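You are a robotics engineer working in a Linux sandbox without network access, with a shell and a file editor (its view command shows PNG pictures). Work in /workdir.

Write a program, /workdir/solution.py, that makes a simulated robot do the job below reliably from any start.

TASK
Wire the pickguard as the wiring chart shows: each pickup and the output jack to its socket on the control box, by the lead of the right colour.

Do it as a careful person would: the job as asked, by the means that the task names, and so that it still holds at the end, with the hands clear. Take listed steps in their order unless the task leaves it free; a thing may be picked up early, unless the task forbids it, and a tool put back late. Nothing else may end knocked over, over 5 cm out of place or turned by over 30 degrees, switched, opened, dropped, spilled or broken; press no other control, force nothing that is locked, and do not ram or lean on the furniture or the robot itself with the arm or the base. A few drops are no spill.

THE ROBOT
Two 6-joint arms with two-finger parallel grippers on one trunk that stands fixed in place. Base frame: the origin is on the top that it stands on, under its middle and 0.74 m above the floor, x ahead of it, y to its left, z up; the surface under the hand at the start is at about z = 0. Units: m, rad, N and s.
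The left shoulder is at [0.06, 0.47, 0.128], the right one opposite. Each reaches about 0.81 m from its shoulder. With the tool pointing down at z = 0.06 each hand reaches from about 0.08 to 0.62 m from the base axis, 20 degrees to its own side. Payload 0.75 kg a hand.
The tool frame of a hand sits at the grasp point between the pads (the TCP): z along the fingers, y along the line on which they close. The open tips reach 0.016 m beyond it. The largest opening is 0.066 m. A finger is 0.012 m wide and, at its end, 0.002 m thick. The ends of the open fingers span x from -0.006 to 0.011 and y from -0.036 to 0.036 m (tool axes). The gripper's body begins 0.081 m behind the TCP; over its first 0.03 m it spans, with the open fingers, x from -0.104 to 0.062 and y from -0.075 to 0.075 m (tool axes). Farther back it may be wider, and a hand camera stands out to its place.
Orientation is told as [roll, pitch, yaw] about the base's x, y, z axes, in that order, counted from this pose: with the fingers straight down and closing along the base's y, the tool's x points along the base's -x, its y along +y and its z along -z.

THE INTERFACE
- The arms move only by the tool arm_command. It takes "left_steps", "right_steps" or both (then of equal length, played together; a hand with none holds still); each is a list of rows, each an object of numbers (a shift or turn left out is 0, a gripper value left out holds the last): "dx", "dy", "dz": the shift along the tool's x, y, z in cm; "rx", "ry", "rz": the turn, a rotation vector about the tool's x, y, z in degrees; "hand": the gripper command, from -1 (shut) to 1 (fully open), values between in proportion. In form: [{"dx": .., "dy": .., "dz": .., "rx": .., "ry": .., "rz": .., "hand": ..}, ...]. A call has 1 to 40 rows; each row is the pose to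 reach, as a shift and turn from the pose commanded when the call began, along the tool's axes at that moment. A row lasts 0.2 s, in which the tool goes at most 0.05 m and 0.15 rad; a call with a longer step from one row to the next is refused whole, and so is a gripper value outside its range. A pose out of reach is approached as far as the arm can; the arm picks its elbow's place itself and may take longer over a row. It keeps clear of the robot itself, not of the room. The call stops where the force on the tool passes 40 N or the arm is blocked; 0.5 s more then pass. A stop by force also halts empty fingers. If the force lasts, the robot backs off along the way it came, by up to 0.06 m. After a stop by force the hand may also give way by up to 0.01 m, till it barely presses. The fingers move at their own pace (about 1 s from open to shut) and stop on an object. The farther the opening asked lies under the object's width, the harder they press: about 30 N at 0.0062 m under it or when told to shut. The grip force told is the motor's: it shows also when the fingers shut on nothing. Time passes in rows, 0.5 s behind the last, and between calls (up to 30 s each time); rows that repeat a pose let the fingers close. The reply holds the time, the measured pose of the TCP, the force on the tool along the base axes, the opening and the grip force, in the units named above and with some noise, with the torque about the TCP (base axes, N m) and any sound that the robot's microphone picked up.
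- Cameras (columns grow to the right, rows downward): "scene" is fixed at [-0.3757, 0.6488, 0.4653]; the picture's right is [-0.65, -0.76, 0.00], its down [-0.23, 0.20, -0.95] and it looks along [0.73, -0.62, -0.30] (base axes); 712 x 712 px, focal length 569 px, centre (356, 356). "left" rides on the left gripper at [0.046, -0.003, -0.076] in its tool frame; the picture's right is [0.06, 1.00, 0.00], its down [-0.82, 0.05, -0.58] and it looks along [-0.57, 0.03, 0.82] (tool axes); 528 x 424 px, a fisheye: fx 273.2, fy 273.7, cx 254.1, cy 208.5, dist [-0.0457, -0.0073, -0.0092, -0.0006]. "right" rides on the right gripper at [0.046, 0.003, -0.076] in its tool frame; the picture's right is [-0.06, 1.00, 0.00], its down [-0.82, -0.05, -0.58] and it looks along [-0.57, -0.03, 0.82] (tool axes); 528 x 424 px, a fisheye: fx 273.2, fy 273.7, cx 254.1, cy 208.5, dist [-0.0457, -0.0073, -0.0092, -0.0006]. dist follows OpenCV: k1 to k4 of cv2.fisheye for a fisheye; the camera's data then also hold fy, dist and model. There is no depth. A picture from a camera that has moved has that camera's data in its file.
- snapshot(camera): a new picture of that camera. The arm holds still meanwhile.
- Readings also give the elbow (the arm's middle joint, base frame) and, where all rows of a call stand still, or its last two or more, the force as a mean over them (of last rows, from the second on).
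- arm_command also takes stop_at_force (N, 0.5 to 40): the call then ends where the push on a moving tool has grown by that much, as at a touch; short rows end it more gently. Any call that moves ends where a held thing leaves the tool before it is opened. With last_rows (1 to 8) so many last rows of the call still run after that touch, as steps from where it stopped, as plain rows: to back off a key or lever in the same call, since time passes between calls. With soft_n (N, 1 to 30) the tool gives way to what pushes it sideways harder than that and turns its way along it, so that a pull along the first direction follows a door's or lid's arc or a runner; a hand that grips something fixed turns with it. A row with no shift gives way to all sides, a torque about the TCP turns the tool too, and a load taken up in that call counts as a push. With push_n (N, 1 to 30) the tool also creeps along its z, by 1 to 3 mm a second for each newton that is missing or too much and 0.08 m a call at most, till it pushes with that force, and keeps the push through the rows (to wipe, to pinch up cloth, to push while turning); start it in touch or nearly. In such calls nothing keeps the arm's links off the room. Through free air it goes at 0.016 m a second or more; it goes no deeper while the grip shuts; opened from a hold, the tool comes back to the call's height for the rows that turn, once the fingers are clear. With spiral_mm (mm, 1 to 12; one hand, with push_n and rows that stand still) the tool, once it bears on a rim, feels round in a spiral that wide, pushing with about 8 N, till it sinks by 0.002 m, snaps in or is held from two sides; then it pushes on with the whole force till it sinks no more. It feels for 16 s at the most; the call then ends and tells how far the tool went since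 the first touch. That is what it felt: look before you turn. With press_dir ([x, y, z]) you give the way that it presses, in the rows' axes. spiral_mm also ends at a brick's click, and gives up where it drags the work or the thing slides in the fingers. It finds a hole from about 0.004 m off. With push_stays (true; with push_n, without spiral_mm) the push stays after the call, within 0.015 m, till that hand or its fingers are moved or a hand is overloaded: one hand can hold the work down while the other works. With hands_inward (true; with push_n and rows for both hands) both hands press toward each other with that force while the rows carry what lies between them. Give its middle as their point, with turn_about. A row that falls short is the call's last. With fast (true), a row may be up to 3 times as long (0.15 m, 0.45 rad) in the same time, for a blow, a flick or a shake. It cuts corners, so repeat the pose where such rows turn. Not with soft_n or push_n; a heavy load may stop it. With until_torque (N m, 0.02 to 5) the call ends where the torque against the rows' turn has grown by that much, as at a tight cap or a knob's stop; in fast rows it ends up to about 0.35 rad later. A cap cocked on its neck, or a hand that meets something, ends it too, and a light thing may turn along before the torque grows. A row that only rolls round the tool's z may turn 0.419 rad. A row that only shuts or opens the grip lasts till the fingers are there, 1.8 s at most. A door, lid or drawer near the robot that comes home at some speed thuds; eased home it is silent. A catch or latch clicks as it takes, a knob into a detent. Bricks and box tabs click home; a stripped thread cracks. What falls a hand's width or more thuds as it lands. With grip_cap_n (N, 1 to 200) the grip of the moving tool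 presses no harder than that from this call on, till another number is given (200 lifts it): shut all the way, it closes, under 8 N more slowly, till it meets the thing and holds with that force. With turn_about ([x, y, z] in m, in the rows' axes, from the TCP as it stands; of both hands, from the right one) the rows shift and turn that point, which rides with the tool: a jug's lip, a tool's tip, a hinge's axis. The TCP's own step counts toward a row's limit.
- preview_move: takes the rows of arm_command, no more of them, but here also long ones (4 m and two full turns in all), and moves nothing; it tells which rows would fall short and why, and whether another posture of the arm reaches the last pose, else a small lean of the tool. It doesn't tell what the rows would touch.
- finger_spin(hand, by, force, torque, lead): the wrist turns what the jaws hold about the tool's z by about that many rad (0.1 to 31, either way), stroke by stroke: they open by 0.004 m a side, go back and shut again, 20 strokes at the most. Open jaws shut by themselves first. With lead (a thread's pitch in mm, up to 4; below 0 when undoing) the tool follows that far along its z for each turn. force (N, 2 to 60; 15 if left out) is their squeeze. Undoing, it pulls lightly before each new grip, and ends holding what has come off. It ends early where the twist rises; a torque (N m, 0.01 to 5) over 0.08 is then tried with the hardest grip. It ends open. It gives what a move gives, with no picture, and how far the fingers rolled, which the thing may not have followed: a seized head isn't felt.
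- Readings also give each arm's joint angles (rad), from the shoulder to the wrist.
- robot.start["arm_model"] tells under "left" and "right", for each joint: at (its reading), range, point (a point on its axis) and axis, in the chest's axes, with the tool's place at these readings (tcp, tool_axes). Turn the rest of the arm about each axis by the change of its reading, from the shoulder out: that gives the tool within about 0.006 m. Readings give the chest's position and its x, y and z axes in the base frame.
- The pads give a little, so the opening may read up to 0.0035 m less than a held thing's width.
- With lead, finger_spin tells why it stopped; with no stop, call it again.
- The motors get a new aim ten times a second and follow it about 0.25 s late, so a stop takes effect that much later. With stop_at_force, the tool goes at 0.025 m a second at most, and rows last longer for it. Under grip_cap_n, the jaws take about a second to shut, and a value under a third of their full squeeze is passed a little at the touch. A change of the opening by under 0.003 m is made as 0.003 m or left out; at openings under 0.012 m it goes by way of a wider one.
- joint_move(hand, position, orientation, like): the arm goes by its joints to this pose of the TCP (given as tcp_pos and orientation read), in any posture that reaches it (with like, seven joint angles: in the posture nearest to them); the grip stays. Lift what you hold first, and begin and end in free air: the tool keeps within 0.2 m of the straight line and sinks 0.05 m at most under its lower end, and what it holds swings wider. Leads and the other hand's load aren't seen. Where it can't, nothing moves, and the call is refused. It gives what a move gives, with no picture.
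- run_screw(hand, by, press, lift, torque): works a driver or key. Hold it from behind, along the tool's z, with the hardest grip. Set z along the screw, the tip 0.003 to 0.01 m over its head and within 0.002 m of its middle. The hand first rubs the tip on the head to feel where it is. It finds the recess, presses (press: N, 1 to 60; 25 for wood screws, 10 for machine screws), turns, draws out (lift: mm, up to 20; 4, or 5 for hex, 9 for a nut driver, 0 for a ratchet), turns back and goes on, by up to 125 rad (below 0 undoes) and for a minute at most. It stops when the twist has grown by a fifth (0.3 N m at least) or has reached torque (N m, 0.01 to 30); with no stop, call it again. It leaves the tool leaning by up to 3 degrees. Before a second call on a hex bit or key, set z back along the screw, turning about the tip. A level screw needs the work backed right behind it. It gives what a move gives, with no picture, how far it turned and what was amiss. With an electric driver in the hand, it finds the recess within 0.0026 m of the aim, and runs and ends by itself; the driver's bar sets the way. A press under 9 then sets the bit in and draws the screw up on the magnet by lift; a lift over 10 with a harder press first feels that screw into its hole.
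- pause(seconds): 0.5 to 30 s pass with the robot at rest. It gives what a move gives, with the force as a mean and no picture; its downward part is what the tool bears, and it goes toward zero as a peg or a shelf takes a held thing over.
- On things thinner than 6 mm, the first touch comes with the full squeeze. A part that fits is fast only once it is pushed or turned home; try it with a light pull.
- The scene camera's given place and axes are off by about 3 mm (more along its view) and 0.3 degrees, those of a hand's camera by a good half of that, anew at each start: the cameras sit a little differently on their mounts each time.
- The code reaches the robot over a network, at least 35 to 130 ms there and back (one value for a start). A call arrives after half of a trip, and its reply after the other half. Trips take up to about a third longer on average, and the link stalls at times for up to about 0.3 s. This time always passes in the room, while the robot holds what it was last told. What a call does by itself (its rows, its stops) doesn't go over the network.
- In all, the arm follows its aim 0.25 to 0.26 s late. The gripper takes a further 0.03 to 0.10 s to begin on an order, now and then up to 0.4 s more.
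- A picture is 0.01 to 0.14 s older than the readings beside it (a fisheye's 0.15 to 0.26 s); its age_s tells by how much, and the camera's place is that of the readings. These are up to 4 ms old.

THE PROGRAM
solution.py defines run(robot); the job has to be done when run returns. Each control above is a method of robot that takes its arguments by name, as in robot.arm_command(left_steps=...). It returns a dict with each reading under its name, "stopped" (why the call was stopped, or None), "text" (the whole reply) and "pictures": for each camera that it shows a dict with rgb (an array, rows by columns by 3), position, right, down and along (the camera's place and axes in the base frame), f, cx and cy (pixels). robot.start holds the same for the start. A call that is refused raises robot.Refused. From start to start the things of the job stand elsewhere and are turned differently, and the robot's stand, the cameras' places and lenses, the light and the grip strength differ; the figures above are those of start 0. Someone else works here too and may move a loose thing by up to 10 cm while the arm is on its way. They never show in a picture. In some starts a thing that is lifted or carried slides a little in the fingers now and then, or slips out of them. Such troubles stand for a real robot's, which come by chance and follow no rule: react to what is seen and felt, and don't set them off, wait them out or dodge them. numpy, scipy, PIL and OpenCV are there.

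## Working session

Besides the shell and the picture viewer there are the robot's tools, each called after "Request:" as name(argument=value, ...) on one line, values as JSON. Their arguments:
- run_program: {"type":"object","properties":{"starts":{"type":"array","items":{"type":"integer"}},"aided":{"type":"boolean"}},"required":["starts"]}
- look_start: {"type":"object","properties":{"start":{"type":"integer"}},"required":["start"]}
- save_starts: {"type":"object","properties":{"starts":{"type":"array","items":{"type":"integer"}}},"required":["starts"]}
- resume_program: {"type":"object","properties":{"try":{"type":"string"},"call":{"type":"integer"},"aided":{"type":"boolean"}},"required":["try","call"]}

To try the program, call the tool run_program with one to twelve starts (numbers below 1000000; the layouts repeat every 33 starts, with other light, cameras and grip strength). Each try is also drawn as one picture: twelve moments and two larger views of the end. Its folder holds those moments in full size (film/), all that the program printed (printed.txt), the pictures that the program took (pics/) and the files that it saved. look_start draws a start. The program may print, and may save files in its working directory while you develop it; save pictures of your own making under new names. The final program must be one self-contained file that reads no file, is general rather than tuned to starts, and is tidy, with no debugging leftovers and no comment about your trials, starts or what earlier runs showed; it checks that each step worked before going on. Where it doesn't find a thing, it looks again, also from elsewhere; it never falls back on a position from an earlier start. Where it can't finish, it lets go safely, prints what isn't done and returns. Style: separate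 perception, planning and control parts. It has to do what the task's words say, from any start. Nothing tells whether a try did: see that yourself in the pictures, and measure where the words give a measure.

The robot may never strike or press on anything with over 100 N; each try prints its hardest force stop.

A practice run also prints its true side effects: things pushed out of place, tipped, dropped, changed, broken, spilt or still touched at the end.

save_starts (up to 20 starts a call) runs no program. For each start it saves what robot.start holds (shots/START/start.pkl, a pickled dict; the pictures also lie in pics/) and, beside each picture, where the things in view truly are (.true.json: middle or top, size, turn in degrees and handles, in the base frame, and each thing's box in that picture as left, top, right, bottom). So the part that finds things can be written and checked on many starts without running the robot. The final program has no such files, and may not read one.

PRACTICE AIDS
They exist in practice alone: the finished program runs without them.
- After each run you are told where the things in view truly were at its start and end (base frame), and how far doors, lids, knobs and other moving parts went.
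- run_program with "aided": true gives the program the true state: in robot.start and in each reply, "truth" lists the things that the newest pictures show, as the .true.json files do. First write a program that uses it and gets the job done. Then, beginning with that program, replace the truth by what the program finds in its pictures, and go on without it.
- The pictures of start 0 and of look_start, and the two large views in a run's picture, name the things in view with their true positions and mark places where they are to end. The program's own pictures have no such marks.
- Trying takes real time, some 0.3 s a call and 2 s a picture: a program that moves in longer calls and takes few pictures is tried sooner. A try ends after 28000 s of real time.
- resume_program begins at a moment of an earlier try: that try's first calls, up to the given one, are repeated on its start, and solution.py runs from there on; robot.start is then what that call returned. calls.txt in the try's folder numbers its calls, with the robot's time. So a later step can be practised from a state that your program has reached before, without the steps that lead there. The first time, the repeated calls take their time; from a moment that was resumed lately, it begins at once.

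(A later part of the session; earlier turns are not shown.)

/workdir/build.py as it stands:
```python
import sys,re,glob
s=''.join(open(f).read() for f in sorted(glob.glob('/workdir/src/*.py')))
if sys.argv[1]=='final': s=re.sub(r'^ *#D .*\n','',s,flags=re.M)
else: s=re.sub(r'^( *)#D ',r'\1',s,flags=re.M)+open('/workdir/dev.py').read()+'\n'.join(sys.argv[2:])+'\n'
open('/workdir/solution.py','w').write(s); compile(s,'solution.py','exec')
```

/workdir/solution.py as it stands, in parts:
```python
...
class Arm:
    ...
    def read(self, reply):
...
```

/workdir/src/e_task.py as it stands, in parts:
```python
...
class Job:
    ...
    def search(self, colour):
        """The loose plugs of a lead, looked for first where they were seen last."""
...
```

Request:
run_program(starts=[411,412,413,414,415,416,417,418,419,420,421])

```text
start 411: the program ran to its end; ended at 2447 s after 2620 calls; force stops 2, the hardest at 40 N; side effects: none; picture: runs/051_start411/film.png
truly, at the start (base frame, m): white lead middle [0.289, 0.138, 0.002]; white plug middle [0.195, 0.097, 0.005], turned 102.0 degrees; white plug middle [0.186, 0.138, 0.005], turned 102.0 degrees; yellow lead middle [0.206, -0.067, 0.002]; yellow plug middle [0.171, 0.019, 0.005], turned 9.0 degrees; yellow plug middle [0.212, 0.026, 0.005], turned 9.0 degrees; blue lead middle [0.291, -0.4, 0.002]; blue plug middle [0.254, -0.328, 0.005], turned 12.0 degrees; blue plug middle [0.296, -0.319, 0.005], turned 12.0 degrees; red lead middle [0.376, -0.416, 0.003]; red plug middle [0.322, -0.462, 0.005], turned 124.0 degrees; red plug middle [0.299, -0.428, 0.005], turned 122.0 degrees; long tone bar middle [0.315, 0.37, 0.007], turned 0.0 degrees; bridge plate middle [0.435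, 0.31, 0.01], turned 0.0 degrees; plate rest middle [0.435, 0.31, 0.004], turned -90.0 degrees; short tone bar middle [0.305, 0.33, 0.006], turned 0.0 degrees
truly, at the end (base frame, m): white lead middle [0.325, -0.078, 0.036]; white plug middle [0.393, 0.0, 0.038], turned 90.0 degrees; white plug middle [0.393, -0.166, 0.038], turned -91.0 degrees; yellow lead middle [0.314, -0.138, 0.025]; yellow plug middle [0.393, -0.053, 0.039], turned -89.0 degrees; yellow plug middle [0.393, -0.2, 0.039], turned -90.0 degrees; blue lead middle [0.324, -0.171, 0.031]; blue plug middle [0.393, -0.106, 0.039], turned -90.0 degrees; blue plug middle [0.393, -0.234, 0.038], turned -90.0 degrees; red lead middle [0.363, -0.239, 0.04]; red plug middle [0.393, -0.268, 0.039], turned -90.0 degrees; red plug middle [0.296, -0.192, 0.017], turned -13.0 degrees; long tone bar middle [0.315, 0.37, 0.007], turned 0.0 degrees; short tone bar middle [0.305, 0.33, 0.006], turned 0.0 degrees; finger brace middle [0.29, 0.29, 0.005], turned 0.0 degrees; finger brace middle [0.295, 0.255, 0.005], turned -2.0 degrees
Not done: the red plug is not home in JACK

start 412: the program ran to its end; ended at 771 s after 910 calls; force stops 0; side effects: none; picture: runs/051_start412/film.png
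truly, at the start (base frame, m): white lead middle [0.262, 0.102, 0.002]; white plug middle [0.159, 0.114, 0.005], turned 69.0 degrees; white plug middle [0.174, 0.153, 0.005], turned 69.0 degrees; yellow lead middle [0.167, -0.076, 0.002]; yellow plug middle [0.193, 0.013, 0.005], turned -29.0 degrees; yellow plug middle [0.229, -0.007, 0.005], turned -29.0 degrees; blue lead middle [0.179, -0.31, 0.002]; blue plug middle [0.193, -0.231, 0.005], turned -25.0 degrees; blue plug middle [0.231, -0.249, 0.005], turned -25.0 degrees; red lead middle [0.274, -0.412, 0.002]; red plug middle [0.203, -0.431, 0.005], turned 92.0 degrees; red plug middle [0.201, -0.389, 0.005], turned 92.0 degrees; bracing leaflet middle [0.583, 0.595, 0.133], turned -90.0 degrees; bridge plate middle [0.385, 0.31, 0.01], turned 0.0 degrees; plate rest middle [0.385, 0.31, 0.004], turned -90.0 degrees; long tone bar middle [0.265, 0.37, 0.007], turned 0.0 degrees
truly, at the end (base frame, m): white lead middle [0.288, -0.076, 0.036]; white plug middle [0.343, 0.0, 0.038], turned 90.0 degrees; white plug middle [0.344, -0.166, 0.038], turned -90.0 degrees; yellow lead middle [0.262, -0.127, 0.02]; yellow plug middle [0.344, -0.053, 0.039], turned -90.0 degrees; yellow plug middle [0.344, -0.2, 0.038], turned -90.0 degrees; blue lead middle [0.274, -0.171, 0.022]; blue plug middle [0.344, -0.106, 0.038], turned -90.0 degrees; blue plug middle [0.344, -0.234, 0.038], turned -90.0 degrees; red lead middle [0.334, -0.314, 0.034]; red plug middle [0.344, -0.36, 0.038], turned -90.0 degrees; red plug middle [0.344, -0.268, 0.039], turned -90.0 degrees; long tone bar middle [0.265, 0.37, 0.007], turned 0.0 degrees; short tone bar middle [0.255, 0.33, 0.006], turned 0.0 degrees; finger brace middle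 [0.24, 0.29, 0.005], turned 0.0 degrees; bridge plate middle [0.385, 0.31, 0.01], turned 0.0 degrees
All four leads are plugged in as the chart shows.

start 413: the program ran to its end; ended at 990 s after 1162 calls; force stops 0; side effects: none; picture: runs/051_start413/film.png
truly, at the start (base frame, m): white lead middle [0.387, 0.219, 0.002]; white plug middle [0.311, 0.149, 0.005], turned 121.0 degrees; white plug middle [0.29, 0.185, 0.005], turned 121.0 degrees; yellow lead middle [0.268, -0.081, 0.002]; yellow plug middle [0.248, 0.01, 0.005], turned -1.0 degrees; yellow plug middle [0.29, 0.009, 0.005], turned -1.0 degrees; blue lead middle [0.289, -0.237, 0.002]; blue plug middle [0.243, -0.17, 0.005], turned 20.0 degrees; blue plug middle [0.283, -0.156, 0.005], turned 20.0 degrees; red lead middle [0.434, -0.472, 0.002]; red plug middle [0.366, -0.504, 0.005], turned 99.0 degrees; red plug middle [0.359, -0.463, 0.005], turned 99.0 degrees; long tone bar middle [0.315, 0.37, 0.007], turned 0.0 degrees; bridge plate middle [0.435, 0.31, 0.01], turned 0.0 degrees; plate rest middle [0.435, 0.31, 0.004], turned -90.0 degrees; short tone bar middle [0.305, 0.33, 0.006], turned 0.0 degrees
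truly, at the end (base frame, m): white lead middle [0.388, -0.096, 0.049]; white plug middle [0.393, 0.0, 0.039], turned -147.0 degrees; white plug middle [0.393, -0.166, 0.039], turned -90.0 degrees; yellow lead middle [0.312, -0.127, 0.021]; yellow plug middle [0.393, -0.053, 0.038], turned -90.0 degrees; yellow plug middle [0.393, -0.2, 0.039], turned -90.0 degrees; blue lead middle [0.323, -0.172, 0.024]; blue plug middle [0.393, -0.106, 0.039], turned -90.0 degrees; blue plug middle [0.393, -0.234, 0.038], turned -90.0 degrees; red lead middle [0.326, -0.31, 0.029]; red plug middle [0.393, -0.268, 0.039], turned -90.0 degrees; red plug middle [0.393, -0.36, 0.038], turned -90.0 degrees; long tone bar middle [0.315, 0.37, 0.007], turned 0.0 degrees; short tone bar middle [0.305, 0.33, 0.006], turned 0.0 degrees; finger brace middle [0.29, 0.29, 0.005], turned 0.0 degrees; finger brace middle [0.295, 0.255, 0.005], turned -2.0 degrees
All four leads are plugged in as the chart shows.

start 414: the program ran to its end; ended at 833 s after 966 calls; force stops 0; side effects: none; picture: runs/051_start414/film.png
truly, at the start (base frame, m): white lead middle [0.488, 0.105, 0.002]; white plug middle [0.388, 0.134, 0.005], turned 58.0 degrees; white plug middle [0.411, 0.17, 0.005], turned 58.0 degrees; yellow lead middle [0.231, -0.126, 0.002]; yellow plug middle [0.156, -0.067, 0.005], turned 31.0 degrees; yellow plug middle [0.192, -0.045, 0.005], turned 31.0 degrees; blue lead middle [0.223, -0.255, 0.002]; blue plug middle [0.222, -0.174, 0.005], turned -13.0 degrees; blue plug middle [0.262, -0.184, 0.005], turned -13.0 degrees; red lead middle [0.231, -0.349, 0.002]; red plug middle [0.18, -0.405, 0.005], turned 121.0 degrees; red plug middle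 [0.158, -0.369, 0.005], turned 121.0 degrees; long tone bar middle [0.315, 0.37, 0.007], turned 0.0 degrees; bridge plate middle [0.435, 0.31, 0.01], turned 0.0 degrees; plate rest middle [0.435, 0.31, 0.004], turned -90.0 degrees; bracing leaflet middle [0.634, 0.595, 0.133], turned -90.0 degrees
truly, at the end (base frame, m): white lead middle [0.39, -0.095, 0.041]; white plug middle [0.393, 0.0, 0.039], turned 90.0 degrees; white plug middle [0.393, -0.166, 0.039], turned -90.0 degrees; yellow lead middle [0.312, -0.13, 0.022]; yellow plug middle [0.393, -0.053, 0.039], turned -90.0 degrees; yellow plug middle [0.393, -0.2, 0.039], turned -90.0 degrees; blue lead middle [0.323, -0.171, 0.024]; blue plug middle [0.393, -0.106, 0.039], turned -90.0 degrees; blue plug middle [0.393, -0.234, 0.039], turned -90.0 degrees; red lead middle [0.326, -0.306, 0.027]; red plug middle [0.393, -0.268, 0.038], turned -90.0 degrees; red plug middle [0.393, -0.36, 0.038], turned -90.0 degrees; long tone bar middle [0.315, 0.37, 0.007], turned 0.0 degrees; short tone bar middle [0.305, 0.33, 0.006], turned 0.0 degrees; finger brace middle [0.29, 0.29, 0.005], turned 0.0 degrees; finger brace middle [0.295, 0.255, 0.005], turned -2.0 degrees
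All four leads are plugged in as the chart shows.

start 415: the program ran to its end; ended at 853 s after 890 calls; force stops 0; side effects: none; picture: runs/051_start415/film.png
truly, at the start (base frame, m): white lead middle [0.26, 0.2, 0.002]; white plug middle [0.193, 0.124, 0.005], turned 130.0 degrees; white plug middle [0.166, 0.157, 0.005], turned 130.0 degrees; yellow lead middle [0.188, -0.026, 0.002]; yellow plug middle [0.204, 0.066, 0.005], turned -23.0 degrees; yellow plug middle [0.243, 0.049, 0.005], turned -23.0 degrees; blue lead middle [0.254, -0.344, 0.002]; blue plug middle [0.234, -0.266, 0.005], turned 0.0 degrees; blue plug middle [0.276, -0.267, 0.005], turned 0.0 degrees; red lead middle [0.317, -0.477, 0.002]; red plug middle [0.243, -0.46, 0.005], turned 61.0 degrees; red plug middle [0.263, -0.423, 0.005], turned 61.0 degrees; long tone bar middle [0.315, 0.37, 0.007], turned 0.0 degrees; bridge plate middle [0.435, 0.31, 0.01], turned 0.0 degrees; plate rest middle [0.435, 0.31, 0.004], turned -90.0 degrees; short tone bar middle [0.305, 0.33, 0.006], turned 0.0 degrees
truly, at the end (base frame, m): white lead middle [0.343, -0.06, 0.033]; white plug middle [0.394, -0.166, 0.039], turned -90.0 degrees; white plug middle [0.393, 0.0, 0.038], turned -90.0 degrees; yellow lead middle [0.313, -0.126, 0.02]; yellow plug middle [0.393, -0.053, 0.038], turned -90.0 degrees; yellow plug middle [0.394, -0.2, 0.038], turned -90.0 degrees; blue lead middle [0.324, -0.171, 0.022]; blue plug middle [0.394, -0.106, 0.038], turned -90.0 degrees; blue plug middle [0.394, -0.234, 0.039], turned -90.0 degrees; red lead middle [0.335, -0.324, 0.027]; red plug middle [0.394, -0.36, 0.039], turned -90.0 degrees; red plug middle [0.394,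 -0.268, 0.039], turned -90.0 degrees; long tone bar middle [0.315, 0.37, 0.007], turned 0.0 degrees; short tone bar middle [0.305, 0.33, 0.006], turned 0.0 degrees; finger brace middle [0.29, 0.29, 0.005], turned 0.0 degrees; finger brace middle [0.295, 0.255, 0.005], turned -2.0 degrees
All four leads are plugged in as the chart shows.

start 416: the program ran to its end; ended at 728 s after 846 calls; force stops 0; side effects: none; picture: runs/051_start416/film.png
truly, at the start (base frame, m): white lead middle [0.265, 0.174, 0.002]; white plug middle [0.184, 0.111, 0.005], turned 116.0 degrees; white plug middle [0.166, 0.149, 0.005], turned 116.0 degrees; yellow lead middle [0.23, -0.166, 0.002]; yellow plug middle [0.16, -0.104, 0.005], turned 35.0 degrees; yellow plug middle [0.195, -0.08, 0.005], turned 35.0 degrees; blue lead middle [0.213, -0.323, 0.002]; blue plug middle [0.231, -0.245, 0.005], turned -28.0 degrees; blue plug middle [0.268, -0.264, 0.005], turned -28.0 degrees; red lead middle [0.31, -0.474, 0.002]; red plug middle [0.238, -0.45, 0.005], turned 55.0 degrees; red plug middle [0.262, -0.415, 0.005], turned 55.0 degrees; long tone bar middle [0.315, 0.37, 0.007], turned 0.0 degrees; bridge plate middle [0.435, 0.31, 0.01], turned 0.0 degrees; plate rest middle [0.435, 0.31, 0.004], turned -90.0 degrees; short tone bar middle [0.305, 0.33, 0.006], turned 0.0 degrees
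truly, at the end (base frame, m): white lead middle [0.362, -0.091, 0.037]; white plug middle [0.393, 0.0, 0.038], turned 90.0 degrees; white plug middle [0.394, -0.166, 0.039], turned -90.0 degrees; yellow lead middle [0.312, -0.127, 0.02]; yellow plug middle [0.393, -0.053, 0.038], turned -90.0 degrees; yellow plug middle [0.394, -0.2, 0.039], turned -90.0 degrees; blue lead middle [0.324, -0.171, 0.023]; blue plug middle [0.394, -0.106, 0.039], turned -90.0 degrees; red lead middle [0.334, -0.324, 0.026]; red plug middle [0.394, -0.36, 0.039], turned -90.0 degrees; red plug middle [0.394, -0.268, 0.038], turned -90.0 degrees; long tone bar middle [0.315, 0.37, 0.007], turned 0.0 degrees; short tone bar middle [0.305, 0.33, 0.006], turned 0.0 degrees; finger brace middle [0.29, 0.29, 0.005], turned 0.0 degrees; finger brace middle [0.295, 0.255, 0.005], turned -2.0 degrees; bridge plate middle [0.435, 0.31, 0.01], turned 0.0 degrees
All four leads are plugged in as the chart shows.

start 417: the program ran to its end; ended at 685 s after 780 calls; force stops 0; side effects: none; picture: runs/051_start417/film.png
truly, at the start (base frame, m): white lead middle [0.234, 0.071, 0.002]; white plug middle [0.154, 0.006, 0.005], turned 117.0 degrees; white plug middle [0.135, 0.044, 0.005], turned 117.0 degrees; yellow lead middle [0.187, -0.161, 0.002]; yellow plug middle [0.154, -0.075, 0.005], turned 8.0 degrees; yellow plug middle [0.196, -0.069, 0.005], turned 8.0 degrees; blue lead middle [0.243, -0.256, 0.002]; blue plug middle [0.253, -0.176, 0.005], turned -22.0 degrees; blue plug middle [0.292, -0.192, 0.005], turned -22.0 degrees; red lead middle [0.222, -0.333, 0.002]; red plug middle [0.154, -0.365, 0.005], turned 99.0 degrees; red plug middle [0.147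, -0.324, 0.005], turned 99.0 degrees; long tone bar middle [0.315, 0.37, 0.007], turned 0.0 degrees; bridge plate middle [0.435, 0.31, 0.01], turned 0.0 degrees; plate rest middle [0.435, 0.31, 0.004], turned -90.0 degrees; short tone bar middle [0.305, 0.33, 0.006], turned 0.0 degrees
truly, at the end (base frame, m): white lead middle [0.327, -0.072, 0.038]; white plug middle [0.393, 0.0, 0.038], turned 89.0 degrees; white plug middle [0.394, -0.166, 0.038], turned -90.0 degrees; yellow lead middle [0.313, -0.13, 0.02]; yellow plug middle [0.393, -0.053, 0.038], turned -90.0 degrees; yellow plug middle [0.394, -0.2, 0.038], turned -90.0 degrees; blue lead middle [0.325, -0.171, 0.022]; blue plug middle [0.394, -0.106, 0.038], turned -90.0 degrees; blue plug middle [0.394, -0.234, 0.038], turned -90.0 degrees; red lead middle [0.382, -0.314, 0.034]; red plug middle [0.394, -0.36, 0.038], turned -90.0 degrees; red plug middle [0.394, -0.268, 0.039], turned -90.0 degrees; finger brace middle [0.295, 0.255, 0.005], turned -2.0 degrees; bridge plate middle [0.435, 0.31, 0.01], turned 0.0 degrees; plate rest middle [0.435, 0.31, 0.004], turned -90.0 degrees; bracing leaflet middle [0.633, 0.595, 0.133], turned -90.0 degrees
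All four leads are plugged in as the chart shows.

start 418: the program ran to its end; ended at 1173 s after 1265 calls; force stops 0; side effects: none; picture: runs/051_start418/film.png
truly, at the start (base frame, m): white lead middle [0.325, 0.152, 0.002]; white plug middle [0.222, 0.148, 0.005], turned 80.0 degrees; white plug middle [0.229, 0.189, 0.005], turned 80.0 degrees; yellow lead middle [0.201, -0.157, 0.002]; yellow plug middle [0.228, -0.068, 0.005], turned -30.0 degrees; yellow plug middle [0.264, -0.09, 0.005], turned -30.0 degrees; blue lead middle [0.206, -0.242, 0.003]; blue plug middle [0.196, -0.162, 0.005], turned -7.0 degrees; blue plug middle [0.238, -0.168, 0.005], turned -8.0 degrees; red lead middle [0.438, -0.488, 0.002]; red plug middle [0.366, -0.464, 0.005], turned 55.0 degrees; red plug middle [0.39, -0.429, 0.005], turned 55.0 degrees; long tone bar middle [0.315, 0.37, 0.007], turned 0.0 degrees; bridge plate middle [0.435, 0.31, 0.01], turned 0.0 degrees; plate rest middle [0.435, 0.31, 0.004], turned -90.0 degrees; short tone bar middle [0.305, 0.33, 0.006], turned 0.0 degrees
truly, at the end (base frame, m): white lead middle [0.327, -0.084, 0.032]; white plug middle [0.393, 0.0, 0.038], turned 90.0 degrees; white plug middle [0.394, -0.166, 0.039], turned 91.0 degrees; yellow lead middle [0.313, -0.127, 0.019]; yellow plug middle [0.394, -0.053, 0.039], turned -90.0 degrees; yellow plug middle [0.394, -0.2, 0.038], turned -90.0 degrees; blue lead middle [0.324, -0.171, 0.024]; blue plug middle [0.394, -0.106, 0.039], turned -90.0 degrees; blue plug middle [0.394, -0.234, 0.038], turned -90.0 degrees; red lead middle [0.366, -0.317, 0.024]; red plug middle [0.394, -0.36, 0.038], turned -90.0 degrees; red plug middle [0.394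, -0.268, 0.039], turned -90.0 degrees; long tone bar middle [0.315, 0.37, 0.007], turned 0.0 degrees; short tone bar middle [0.305, 0.33, 0.006], turned 0.0 degrees; finger brace middle [0.29, 0.29, 0.005], turned 0.0 degrees; finger brace middle [0.295, 0.255, 0.005], turned -2.0 degrees
All four leads are plugged in as the chart shows.

start 419: the program ran to its end; ended at 903 s after 1041 calls; force stops 1, the hardest at 40 N; side effects: none; picture: runs/051_start419/film.png
truly, at the start (base frame, m): white lead middle [0.491, 0.097, 0.002]; white plug middle [0.388, 0.094, 0.005], turned 78.0 degrees; white plug middle [0.396, 0.136, 0.005], turned 78.0 degrees; yellow lead middle [0.297, -0.02, 0.002]; yellow plug middle [0.246, 0.055, 0.005], turned 27.0 degrees; yellow plug middle [0.284, 0.074, 0.005], turned 27.0 degrees; blue lead middle [0.282, -0.27, 0.003]; blue plug middle [0.217, -0.222, 0.005], turned 39.0 degrees; blue plug middle [0.25, -0.196, 0.005], turned 39.0 degrees; red lead middle [0.265, -0.324, 0.002]; red plug middle [0.201, -0.365, 0.005], turned 106.0 degrees; red plug middle [0.189, -0.324, 0.005], turned 106.0 degrees; long tone bar middle [0.315, 0.37, 0.007], turned 0.0 degrees; bridge plate middle [0.435, 0.31, 0.01], turned 0.0 degrees; short tone bar middle [0.305, 0.33, 0.006], turned 0.0 degrees; plate rest middle [0.435, 0.31, 0.004], turned -90.0 degrees
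truly, at the end (base frame, m): white lead middle [0.392, -0.093, 0.043]; white plug middle [0.393, 0.0, 0.039], turned 91.0 degrees; white plug middle [0.394, -0.166, 0.039], turned -90.0 degrees; yellow lead middle [0.314, -0.126, 0.022]; yellow plug middle [0.394, -0.053, 0.039], turned -90.0 degrees; yellow plug middle [0.394, -0.2, 0.039], turned -90.0 degrees; blue lead middle [0.324, -0.172, 0.024]; blue plug middle [0.394, -0.106, 0.038], turned -90.0 degrees; blue plug middle [0.394, -0.234, 0.038], turned -90.0 degrees; red lead middle [0.373, -0.317, 0.025]; red plug middle [0.394, -0.36, 0.039], turned -90.0 degrees; red plug middle [0.394, -0.268, 0.038], turned -90.0 degrees; long tone bar middle [0.315, 0.37, 0.007], turned 0.0 degrees; short tone bar middle [0.305, 0.33, 0.006], turned 0.0 degrees; finger brace middle [0.29, 0.29, 0.005], turned 0.0 degrees; finger brace middle [0.295, 0.255, 0.005], turned -2.0 degrees
All four leads are plugged in as the chart shows.

start 420: the program ran to its end; ended at 1219 s after 1376 calls; force stops 0; side effects: none; picture: runs/051_start420/film.png
truly, at the start (base frame, m): white lead middle [0.469, 0.235, 0.002]; white plug middle [0.374, 0.194, 0.005], turned 101.0 degrees; white plug middle [0.366, 0.235, 0.005], turned 101.0 degrees; yellow lead middle [0.148, -0.152, 0.002]; yellow plug middle [0.168, -0.061, 0.005], turned -26.0 degrees; yellow plug middle [0.206, -0.079, 0.005], turned -26.0 degrees; blue lead middle [0.261, -0.256, 0.002]; blue plug middle [0.219, -0.187, 0.005], turned 17.0 degrees; blue plug middle [0.259, -0.175, 0.005], turned 17.0 degrees; red lead middle [0.274, -0.386, 0.002]; red plug middle [0.208, -0.424, 0.005], turned 103.0 degrees; red plug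 middle [0.198, -0.383, 0.005], turned 103.0 degrees; long tone bar middle [0.315, 0.37, 0.007], turned 0.0 degrees; bridge plate middle [0.435, 0.31, 0.01], turned 0.0 degrees; plate rest middle [0.435, 0.31, 0.004], turned -90.0 degrees; short tone bar middle [0.305, 0.33, 0.006], turned 0.0 degrees
truly, at the end (base frame, m): white lead middle [0.326, -0.069, 0.029]; white plug middle [0.394, -0.166, 0.038], turned 90.0 degrees; white plug middle [0.393, 0.0, 0.039], turned -89.0 degrees; yellow lead middle [0.313, -0.127, 0.02]; yellow plug middle [0.393, -0.053, 0.038], turned -90.0 degrees; yellow plug middle [0.394, -0.2, 0.038], turned -90.0 degrees; blue lead middle [0.324, -0.171, 0.023]; blue plug middle [0.394, -0.106, 0.039], turned -90.0 degrees; blue plug middle [0.394, -0.234, 0.038], turned -90.0 degrees; red lead middle [0.327, -0.306, 0.026]; red plug middle [0.394, -0.268, 0.038], turned -90.0 degrees; red plug middle [0.394, -0.36, 0.038], turned -90.0 degrees; long tone bar middle [0.315, 0.37, 0.007], turned 0.0 degrees; short tone bar middle [0.305, 0.33, 0.006], turned 0.0 degrees; finger brace middle [0.29, 0.29, 0.005], turned 0.0 degrees; finger brace middle [0.295, 0.255, 0.005], turned -2.0 degrees
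All four leads are plugged in as the chart shows.

start 421: the program ran to its end; ended at 8587 s after 9312 calls; force stops 0; side effects: none; picture: runs/051_start421/film.png
truly, at the start (base frame, m): white lead middle [0.351, 0.162, 0.002]; white plug middle [0.258, 0.119, 0.005], turned 103.0 degrees; white plug middle [0.248, 0.159, 0.005], turned 103.0 degrees; yellow lead middle [0.169, -0.141, 0.002]; yellow plug middle [0.188, -0.051, 0.005], turned -25.0 degrees; yellow plug middle [0.226, -0.069, 0.005], turned -25.0 degrees; blue lead middle [0.263, -0.39, 0.003]; blue plug middle [0.25, -0.309, 0.005], turned -7.0 degrees; blue plug middle [0.292, -0.316, 0.005], turned -2.0 degrees; red lead middle [0.249, -0.403, 0.004]; red plug middle [0.173, -0.389, 0.005], turned 65.0 degrees; red plug middle [0.197, -0.346, 0.005], turned 57.0 degrees; long tone bar middle [0.315, 0.37, 0.007], turned 0.0 degrees; bridge plate middle [0.435, 0.31, 0.01], turned 0.0 degrees; plate rest middle [0.435, 0.31, 0.004], turned -90.0 degrees; short tone bar middle [0.305, 0.33, 0.006], turned 0.0 degrees
truly, at the end (base frame, m): white lead middle [0.351, 0.162, 0.002]; white plug middle [0.258, 0.119, 0.005], turned 103.0 degrees; white plug middle [0.248, 0.159, 0.005], turned 103.0 degrees; yellow lead middle [0.312, -0.13, 0.021]; yellow plug middle [0.393, -0.053, 0.039], turned -89.0 degrees; yellow plug middle [0.393, -0.2, 0.038], turned -90.0 degrees; blue lead middle [0.338, -0.192, 0.025]; blue plug middle [0.393, -0.106, 0.038], turned -89.0 degrees; blue plug middle [0.393, -0.234, 0.039], turned -90.0 degrees; red lead middle [0.344, -0.286, 0.031]; red plug middle [0.393, -0.268, 0.039], turned -90.0 degrees; red plug middle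 [0.393, -0.36, 0.039], turned 90.0 degrees; long tone bar middle [0.315, 0.37, 0.007], turned 0.0 degrees; finger brace middle [0.29, 0.29, 0.005], turned 0.0 degrees; finger brace middle [0.295, 0.255, 0.005], turned -2.0 degrees; bridge plate middle [0.435, 0.31, 0.01], turned 0.0 degrees
Not done: the white plug is not home in N; the white plug is not home in NECK
```

```bash
cd /workdir; cat mk2.py; head -5 runs/051_start421/calls.txt | cut -c1-250; ls runs/051_start421/pics | wc -l; ls runs/051_start421/pics | sed -n '1,6p;200,204p'; du -sh runs/051_start421
```

```text
# resume experiment for runs of a final build: embeds shots/START/start.pkl and surveys anew
import sys,pickle,base64,subprocess,zlib
st,exp=sys.argv[1:3]
S=dict(pickle.load(open(f'/workdir/shots/{st}/start.pkl','rb'))); S.pop('truth',None)
S['pictures']={k:{a:b for a,b in v.items() if a!='rgb'} for k,v in S['pictures'].items()}
blob=base64.b64encode(zlib.compress(pickle.dumps(S))).decode()
code=f'''
import base64,zlib
def resumed(robot):
    S=_pk.loads(zlib.decompress(base64.b64decode({blob!r})))
    robot=spy(robot); now=robot.pause(seconds=0.5); robot.start=S; robot.log[0]=('start',{{}},S)
    job=Job(robot)
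    for k,a in job.arms.items(): a.read(now); a.aim=a.q.copy()
    job.locate_board(); keep(job)
    return job
'''+open(exp).read()
subprocess.run(['python3','/workdir/build.py','dev',code]+sys.argv[3:],check=True)
1 0.1 s preview_move
2 1.6 s arm_command
3 1.7 s preview_move
4 4.0 s arm_command
5 5.1 s pause
3758
000_left.json
000_left.png
000_right.json
000_right.png
000_scene.json
000_scene.png
1357_right.png
1363_left.json
1363_left.png
136_right.json
136_right.png
593M	runs/051_start421
```

```bash
cd /workdir && cat > pf.py <<'E'
import sys,glob,re,cv2,numpy as np
# pf run cols n... : pictures of a final-build run, nearest to the numbers
run=sys.argv[1]; F={int(re.search(r'/(\d+)_',f)[1]):f for f in glob.glob(f'runs/{run}/pics/*t.png')}
ims=[]
for n in sys.argv[3:]:
    k=min(F,key=lambda k:abs(k-int(n))); im=cv2.imread(F[k]); im=(255*(im/255.)**.85).astype(np.uint8)[:380,14:514].copy(); cv2.putText(im,F[k].split('/')[-1][:-4],(4,22),0,.7,(255,0,255),2); ims.append(im)
c=int(sys.argv[2]); ims+=[0*ims[0]]*(-len(ims)%c); cv2.imwrite('v/m.png',np.vstack([np.hstack(ims[i:i+c]) for i in range(0,len(ims),c)]))
E
ls runs/051_start421/pics/*t.png | sed 's/.*\///; s/.png//' | sort -n | awk -F_ '{printf "%s%s ",$1,substr($2,1,1)}' | cut -c1-1100; echo; grep -n snapshot runs/051_start421/calls.txt | wc -l; sed -n '1000,1012p' runs/051_start421/calls.txt | tr '\n' ';'
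```

```text
000l 000r 007r 011r 016r 020r 025r 029r 034r 039r 043r 048r 053r 061l 066l 071l 075l 080l 084l 089l 096r 102r 107r 111r 136r 170r 174r 180r 184r 188r 211r 243r 247r 252r 257r 261r 284r 316r 321r 326r 330r 334r 355r 386r 390r 395r 400r 404r 443r 448r 452r 456r 478r 506r 510r 515r 519r 523r 564r 569r 573r 577r 600r 631r 635r 639r 643r 648r 652r 657r 662r 669l 674l 678l 684l 688l 692l 697l 704r 710l 715l 719l 723l 729l 733l 737l 742l 748r 754l 758l 762l 768r 772r 781l 785l 789l 795l 799l 803l 807l 814r 820l 825l 829l 833l 839l 843l 847l 851l 858r 864l 868l 874r 880l 886r 895l 899l 903l 909l 913l 917l 921l 927r 934l 939l 943l 947l 953l 957l 961l 965l 971r 978l 982l 988r 994l 1000r 1004r 1008r 1013r 1017r 1022r 1026r 1031r 1035r 1039r 1043r 1047r 1052r 1059l 1063l 1067l 1074l 1078l 1082l 1087l 1093r 1099l 1104l 1108l 1112l 1118l 1123l 1127l 1132l 1136l 1140l 1146l 1150l 1154l 1159l 1165r 1171l 1175l 1179l 1186r 1190r 1194r 1198r 1205l 1209l 1213l 1219l 1223l 1227l 1232l 1240r 1246l 1251l 1255l 1259l 1265l 1269l 1273l 1279l 1283l 1287l 1293l 1297l 1301l 1308l 1312l 1316l 1322l 1326l 1330l 

1876
1000 894.3 s preview_move;1001 896.3 s arm_command;1002 897.3 s pause;1003 897.4 s snapshot;1004 897.4 s preview_move;1005 898.8 s arm_command;1006 899.8 s pause;1007 899.8 s snapshot;1008 899.9 s preview_move;1009 901.0 s arm_command;1010 902.1 s pause;1011 902.1 s snapshot;1012 902.5 s preview_move;
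```

```bash
cd /workdir && python3 pf.py 051_start421 4 66 669 674 678 684 688 692 715
```

```text
(no output)
```

View /workdir/v/m.png

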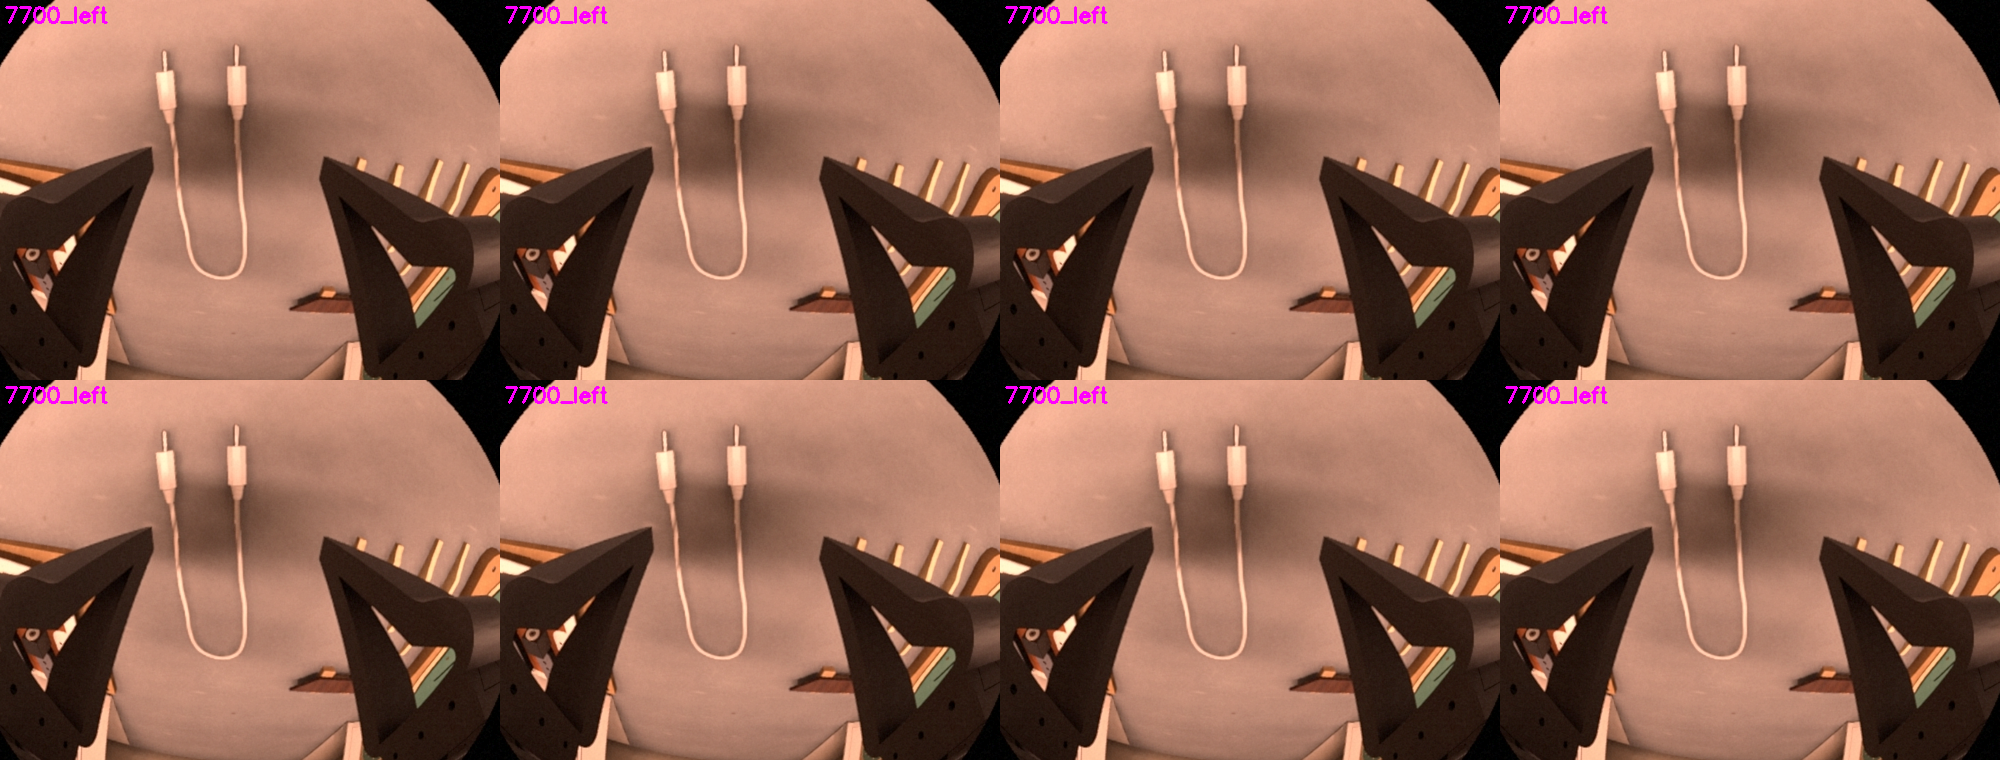

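Request:
save_starts(starts=[421,411])

```text
shots/421: start.pkl, pics/000_scene.true.json, pics/000_right.true.json, pics/000_left.true.json
shots/411: start.pkl, pics/000_scene.true.json, pics/000_right.true.json, pics/000_left.true.json
```

```bash
cd /workdir && sed -i "s#r'/(\\\\d+)_'#r'pics/(\\\\d+)_'#" pf.py && grep -n "pics/(" pf.py | cut -c1-120; cat > t27.py <<'E'
import glob,cv2,numpy as np,re
from scipy import ndimage
R={}
for f in sorted(glob.glob('runs/*/pics/000_*t.png')+glob.glob('shots/*/pics/000_*t.png')):
    st=int(re.search(r'(?:start|shots/)(\d+)',f)[1]); side=f.split('_')[-1][0]
    if (st,side) in R or (f.startswith('runs') and 'resum' in open(f.split('/pics')[0]+'/solution.py').read()[-3000:]): continue
    im=cv2.imread(f)[...,::-1].astype(np.float32); logs=np.log(cv2.GaussianBlur(im,(0,0),2)+8)
    w,p=logs[...,0]-logs[...,1],logs[...,1]-logs[...,2]; m=(logs[...,1]>4.2)&(im.max(-1)<250)
    h,xe,ye=np.histogram2d(w[m],p[m],bins=160,range=[[-.8,.8]]*2); h=ndimage.gaussian_filter(h,2); i,j=np.unravel_index(h.argmax(),h.shape)
    a,b=xe[i]+.005,ye[j]+.005; R[st,side]=(a,b,(np.hypot(w-a,p-b)[m]<.05).mean(),np.median(im[m][:,1]))
print(len(R))
for side in 'lr':
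    A=np.array([v for k,v in R.items() if k[1]==side]); print(side,np.percentile(A,[0,2,10,50,90,98,100],axis=0).T.round(2))
for k,v in sorted(R.items(),key=lambda kv:-np.hypot(*kv[1][:2]))[:12]: print(k,np.round(v,2))
E
python3 t27.py; grep -n "rgb\|logs" src/b_board.py
```

```text
3:run=sys.argv[1]; F={int(re.search(r'pics/(\d+)_',f)[1]):f for f in glob.glob(f'runs/{run}/pics/*t.png')}
122:    profile = sum(sample(view.rgb[..., 2], lines + k * tangent[:, None]) for k in (-0.7, 0, 0.7)) / 3Traceback (most recent call last):
  File "/workdir/t27.py", line 6, in <module>
    if (st,side) in R or (f.startswith('runs') and 'resum' in open(f.split('/pics')[0]+'/solution.py').read()[-3000:]): continue
                                                              ~~~~^^^^^^^^^^^^^^^^^^^^^^^^^^^^^^^^^^^^
FileNotFoundError: [Errno 2] No such file or directory: 'runs/002_start1/solution.py'
```

```bash
cd /workdir && cat src/b_board.py
```

```text
# ============================================================================
# Perception: the pickguard, and the hands' errors against it
# ============================================================================

# Board frame: origin on the table under the face of socket N, x into the sockets, y to the left.
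GUARD_TOP = 0.026
SOCKET_HEIGHT = 0.0385
RING_RADIUS = 0.008
SOCKETS = {"NECK": 0.1664, "MIDDLE": 0.1132, "BRIDGE": 0.060,
           "N": 0.0, "M": -0.034, "B": -0.068, "OUT": -0.102, "JACK": -0.1933}
BAND_WIDTH = 0.013
# The inner edge of the pickguard's white border in mm, in pieces that have the border on their right.
BAND_PIECES = [
    [(-51.1, 186.0), (-54.9, 140.6), (-55.9, 110.4), (-55.5, 85.3), (-52.7, 55.3), (-49.3, 32.6), (-46.3, 10.0),
     (-45.1, -12.5), (-46.1, -35.1), (-48.2, -57.8), (-49.7, -77.8), (-49.7, -97.9), (-46.5, -115.5),
     (-38.7, -130.5), (-27.4, -139.6), (-12.6, -144.6), (5.0, -146.3), (20.0, -145.2), (35.7, -141.5),
     (50.1, -134.9), (59.4, -127.6)],
    [(-4.0, 203.3), (-22.6, 203.5), (-44.0, 203.0)],
    [(62.0, 183.5), (18.0, 183.5)],
    [(69.1, 32.4), (74.1, 45.0), (84.9, 77.6), (87.5, 90.3), (91.8, 130.5), (92.7, 148.1), (93.6, 186.0)]]
LABELLED = (0.032, 0.189)       # span of y in which labels lie over the border's inner edge
# What stands on the pickguard and beside it: x, y and z from and to.
BLOCKS = np.array([
    [(0.0, 0.089), (0.153, 0.179), (0.026, 0.051)], [(0.0, 0.089), (0.100, 0.126), (0.026, 0.051)],
    [(0.0, 0.089), (0.047, 0.073), (0.026, 0.051)], [(0.0, 0.073), (-0.120, 0.019), (0.026, 0.051)],
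    [(0.028, 0.068), (-0.115, 0.014), (0.051, 0.064)], [(-0.004, 0.05), (-0.209, -0.178), (0.010, 0.051)]])


class Board:
    """Where the board with the pickguard lies."""

    def __init__(self, pose):
        self.pose = np.array(pose, float)

    @property
    def axes(self):
        return turn(UP * self.pose[2])

    def to_base(self, points):
        return np.asarray(points) @ self.axes.T + np.r_[self.pose[:2], 0]

    def to_local(self, points):
        return (points - np.r_[self.pose[:2], 0]) @ self.axes

    def socket(self, name):
        return self.to_base([0.0, SOCKETS[name], SOCKET_HEIGHT])


def band_stations():
    """Points on the border's inner edge, and the directions from them into the border."""
    points, normals = [], []
    for piece in BAND_PIECES:
        piece = np.c_[np.array(piece) / 1000, np.full(len(piece), GUARD_TOP)]
        length = np.r_[0, np.cumsum(np.linalg.norm(np.diff(piece, axis=0), axis=1))]
        curve, stations = CubicSpline(length, piece), np.arange(0, length[-1], 0.004)
        points.append(curve(stations))
        normals.append(np.cross(unit(curve(stations, 1)), UP))
    return np.vstack(points), np.vstack(normals)


def white_edges():
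    """Points where the board turns white, each with the direction into the white and that along the edge."""
    inner, into = band_stations()
    along = np.cross(UP, into)
    plain = (inner[:, 0] > -0.046) | (inner[:, 1] < LABELLED[0]) | (inner[:, 1] > LABELLED[1])
    edges = [(inner[plain], into[plain], along[plain]), (inner + BAND_WIDTH * into - 0.0007 * UP, -into, along)]
    angle = np.arange(16) * np.pi / 8
    radial = np.c_[0 * angle, np.cos(angle), np.sin(angle)]
    for y in SOCKETS.values():
        edges.append(([-0.0002, y, SOCKET_HEIGHT] + RING_RADIUS * radial, -radial, np.cross([1, 0, 0], radial)))
    return [np.vstack(column) for column in zip(*edges)]


BAND_INNER, BAND_INTO = band_stations()
EDGE_POINTS, EDGE_INTO, EDGE_ALONG = white_edges()
ON_RING = EDGE_POINTS[:, 2] > GUARD_TOP + 0.001


def hidden_by_blocks(eye, points):
    """Which points the blocks hide from the eye, both in the board frame."""
    span = (points - eye)[:, None, :, None]
    crossing = np.sort((BLOCKS - eye[:, None]) / np.where(np.abs(span) < 1e-9, 1e-9, span), axis=-1)
    enter, leave = crossing[..., 0].max(-1), crossing[..., 1].min(-1)
    return ((enter < leave) & (enter > 0) & (enter < 1)).any(1)


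def match_band(view, board, reach):
    """The board's pose, within reach of the given one, at which the white border fits the view best."""
    pitch, best = 0.002, (-np.inf, board.pose)
    middle = BAND_INNER + BAND_INTO * BAND_WIDTH / 2
    shifts = np.arange(-reach, reach + 1e-6, pitch)
    low, high = middle.min(0) - reach - 0.06, middle.max(0) + reach + 0.06
    colours, known = view.seen_from_above(board.to_base(level_grid(low, high, GUARD_TOP, pitch)))
    white = np.log(colours.min(-1) + 20)
    ridge = np.minimum(white - cv2.morphologyEx(white, cv2.MORPH_OPEN, np.ones((13, 13))), 0.7)
    ridge = cv2.GaussianBlur((ridge - 0.15) * known, (0, 0), 1.0).astype(np.float32)
    for yaw in np.radians(np.arange(-9, 9.1, 1.5)):
        places = (middle @ turn(UP * yaw).T)[::2, :2]
        grid = places + np.stack(np.meshgrid(shifts, shifts, indexing="ij"), -1)[:, :, None]
        score = sample(ridge, ((grid - low[:2]) / pitch)[..., ::-1]).mean(-1)
        i, j = np.unravel_index(score.argmax(), score.shape)
        if score[i, j] > best[0]:
            best = score[i, j], np.r_[board.to_base([shifts[i], shifts[j], 0])[:2], board.pose[2] + yaw]
    return Board(best[1])


def measure_edges(view, camera, board, reach, among=True):
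    """The white edges found within reach px of where they should be: indices, picture normals, places along these."""
    eye, points = board.to_local(camera.position), board.to_base(EDGE_POINTS)
    pixels = camera.project(points)
    tangent = unit(camera.project(board.to_base(EDGE_POINTS + 1e-4 * EDGE_ALONG)) - pixels)
    normal = tangent[:, ::-1] * [1, -1]
    scale = ((camera.project(board.to_base(EDGE_POINTS + 1e-3 * EDGE_INTO)) - pixels) * normal).sum(1)
    normal *= np.sign(scale)[:, None]
    facing = np.where(ON_RING, unit(eye - EDGE_POINTS)[:, 0] < -0.3, True)
    usable = (among & facing & (np.abs(scale) > np.where(ON_RING, 0.6, 0.3)) & view.shows(pixels)
              & ~hidden_by_blocks(eye, EDGE_POINTS) & (~ON_RING | (reach <= 4)))
    steps = np.arange(-reach - 3, reach + 3.01, 0.25)
    lines = pixels[:, None] + steps[:, None] * normal[:, None]
    profile = sum(sample(view.rgb[..., 2], lines + k * tangent[:, None]) for k in (-0.7, 0, 0.7)) / 3
    rise = ndimage.gaussian_filter1d(profile, 3.2, order=1, axis=1) * 4
    rise *= view.shows(lines)
    peak = (rise * (np.abs(steps) <= reach) * (1 - 0.4 * (steps / reach) ** 2)).argmax(1).clip(1, len(steps) - 2)
    before, top, after = (rise[np.arange(len(peak)), peak + k] for k in (-1, 0, 1))
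    found = usable & (top > 9) & (np.abs(before - after) < 2 * (2 * top - before - after))
    shift = steps[peak] + 0.125 * (after - before) / np.maximum(2 * top - before - after, 1e-6)
    return np.flatnonzero(found), normal[found], ((pixels * normal).sum(1) + shift)[found]


def edge_misfit(camera, board, edges):
    index, normal, place = edges
    return (camera.project(board.to_base(EDGE_POINTS[index])) * normal).sum(1) - place - camera.hand.errors[12]


def fit(misfit, start, mean, spread, scale, rounds=4):
    """Robust least squares with a Gaussian prior; misfits well beyond scale count for little."""
    x = np.array(start, float)
    for _ in range(rounds):
        values = misfit(x)
        jac = np.stack([(misfit(x + 1e-3 * row) - values) / 1e-3 for row in np.diag(spread)], 1)
        weight = 1 / (scale ** 2 * (1 + (values / scale) ** 2) ** 2)
        x += spread * np.linalg.solve(jac.T @ (jac * weight[:, None]) + np.eye(len(x)),
                                      -jac.T @ (weight * values) - (x - mean) / spread)
    return x


def register(view, board, reach):
    """The board's edges in one view, found without trusting the camera's place; None if they don't fit."""
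    board, given = match_band(view, board, reach), view.camera
    pivot = board.to_base([0, 0, GUARD_TOP])

    def moved(x):
        return Camera(view.hand, pivot + x[:3] + turn(x[3:]) @ (given.position - pivot), turn(x[3:]) @ given.axes)

    x, spread = np.zeros(6), np.array([0.01, 0.01, 0.01, 0.04, 0.04, 0.02])
    for search in (14, 12, 9, 7, 5, 4, 3, 2):
        edges = measure_edges(view, moved(x), board, search)
        if len(edges[0]) < 40:
            return None
        x = fit(lambda x: edge_misfit(moved(x), board, edges), x, 0, spread, search * 0.6, 3)
    return edges if np.sum(np.abs(edge_misfit(moved(x), board, edges)) < 0.7) >= 70 else None


class Survey:
    """The board's pose and the hands' errors, fitted to all views of the board together."""

    ERROR_SPREAD = np.r_[np.full(6, 0.03), np.full(3, 0.002), np.full(3, 0.004), 0.3]

    def __init__(self, hands, guess):
        self.hands, self.board, self.views = hands, Board(guess), []

    def add(self, view):
        edges = register(view, self.board, 0.04 if self.views else 0.1)
        if edges is None:
            return False
        if not self.views:
            self.board.pose = match_band(view, self.board, 0.1).pose
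        self.views.append((view, edges))
        for scale in (30, 8, 2):
            self.solve(scale, 2)
        return True

    def misfit(self, x):
        self.board.pose = x[:3]
        for hand, errors in zip(self.hands, x[3:].reshape(-1, 13)):
            hand.errors = errors
        return np.concatenate([edge_misfit(view.camera, self.board, edges) for view, edges in self.views])

    def solve(self, scale, rounds):
        start = np.concatenate([self.board.pose] + [hand.errors for hand in self.hands])
        spread = np.concatenate([np.full(3, 0.1)] + [self.ERROR_SPREAD] * len(self.hands))
        mean = np.r_[self.board.pose, 0 * start[3:]]
        return self.misfit(fit(self.misfit, start, mean, spread, scale, rounds))

    def refine(self):
        """Measure all edges again where they are now expected; gives each view's count of edges that fit."""
        for reach, scale in ((4, 2), (2, 1)):
            self.views = [(view, measure_edges(view, view.camera, self.board, reach)) for view, _ in self.views]
            self.solve(scale, 3)
        return [np.sum(np.abs(edge_misfit(view.camera, self.board, edges)) < 0.7) for view, edges in self.views]
```

```bash
cd /workdir && sed -i "s#(f.startswith('runs') and 'resum' in open(f.split('/pics')\[0\]+'/solution.py').read()\[-3000:\])#False#" t27.py && python3 t27.py
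```

```text
264
l [[-1.6000e-01 -6.0000e-02 -2.0000e-02  3.0000e-02  7.0000e-02  1.0000e-01
   3.6000e-01]
 [-9.0000e-02 -1.0000e-02  3.0000e-02  7.0000e-02  1.4000e-01  1.7000e-01
   1.8000e-01]
 [ 2.1000e-01  2.2000e-01  2.3000e-01  2.6000e-01  5.3000e-01  5.8000e-01
   6.2000e-01]
 [ 1.0000e+02  1.0862e+02  1.1510e+02  1.3200e+02  1.5690e+02  1.6138e+02
   2.0600e+02]]
r [[-1.4000e-01 -6.0000e-02 -2.0000e-02  3.0000e-02  8.0000e-02  1.2000e-01
   1.5000e-01]
 [-6.0000e-02  0.0000e+00  3.0000e-02  7.0000e-02  1.6000e-01  2.6000e-01
   2.6000e-01]
 [ 2.4000e-01  2.9000e-01  3.0000e-01  3.7000e-01  4.7000e-01  5.0000e-01
   5.3000e-01]
 [ 8.3000e+01  9.0620e+01  1.0200e+02  1.2350e+02  1.4100e+02  1.5352e+02
   1.6300e+02]]
(421, 'l') [  0.36   0.18   0.26 109.  ]
(417, 'r') [  0.15   0.26   0.42 104.  ]
(119, 'r') [  0.14   0.26   0.33 106.  ]
(122, 'r') [1.2e-01 2.6e-01 3.9e-01 1.3e+02]
(231, 'r') [1.00e-01 2.60e-01 3.00e-01 1.28e+02]
(232, 'r') [9.00e-02 2.60e-01 3.70e-01 1.26e+02]
(233, 'r') [  0.12   0.24   0.32 110.  ]
(248, 'r') [6.00e-02 2.40e-01 3.30e-01 1.25e+02]
(121, 'r') [1.20e-01 2.00e-01 3.00e-01 1.23e+02]
(144, 'r') [9.00e-02 2.00e-01 3.40e-01 1.52e+02]
(5, 'r') [9.00e-02 1.80e-01 3.30e-01 1.02e+02]
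(10, 'r') [9.00e-02 1.80e-01 3.30e-01 1.16e+02]
```

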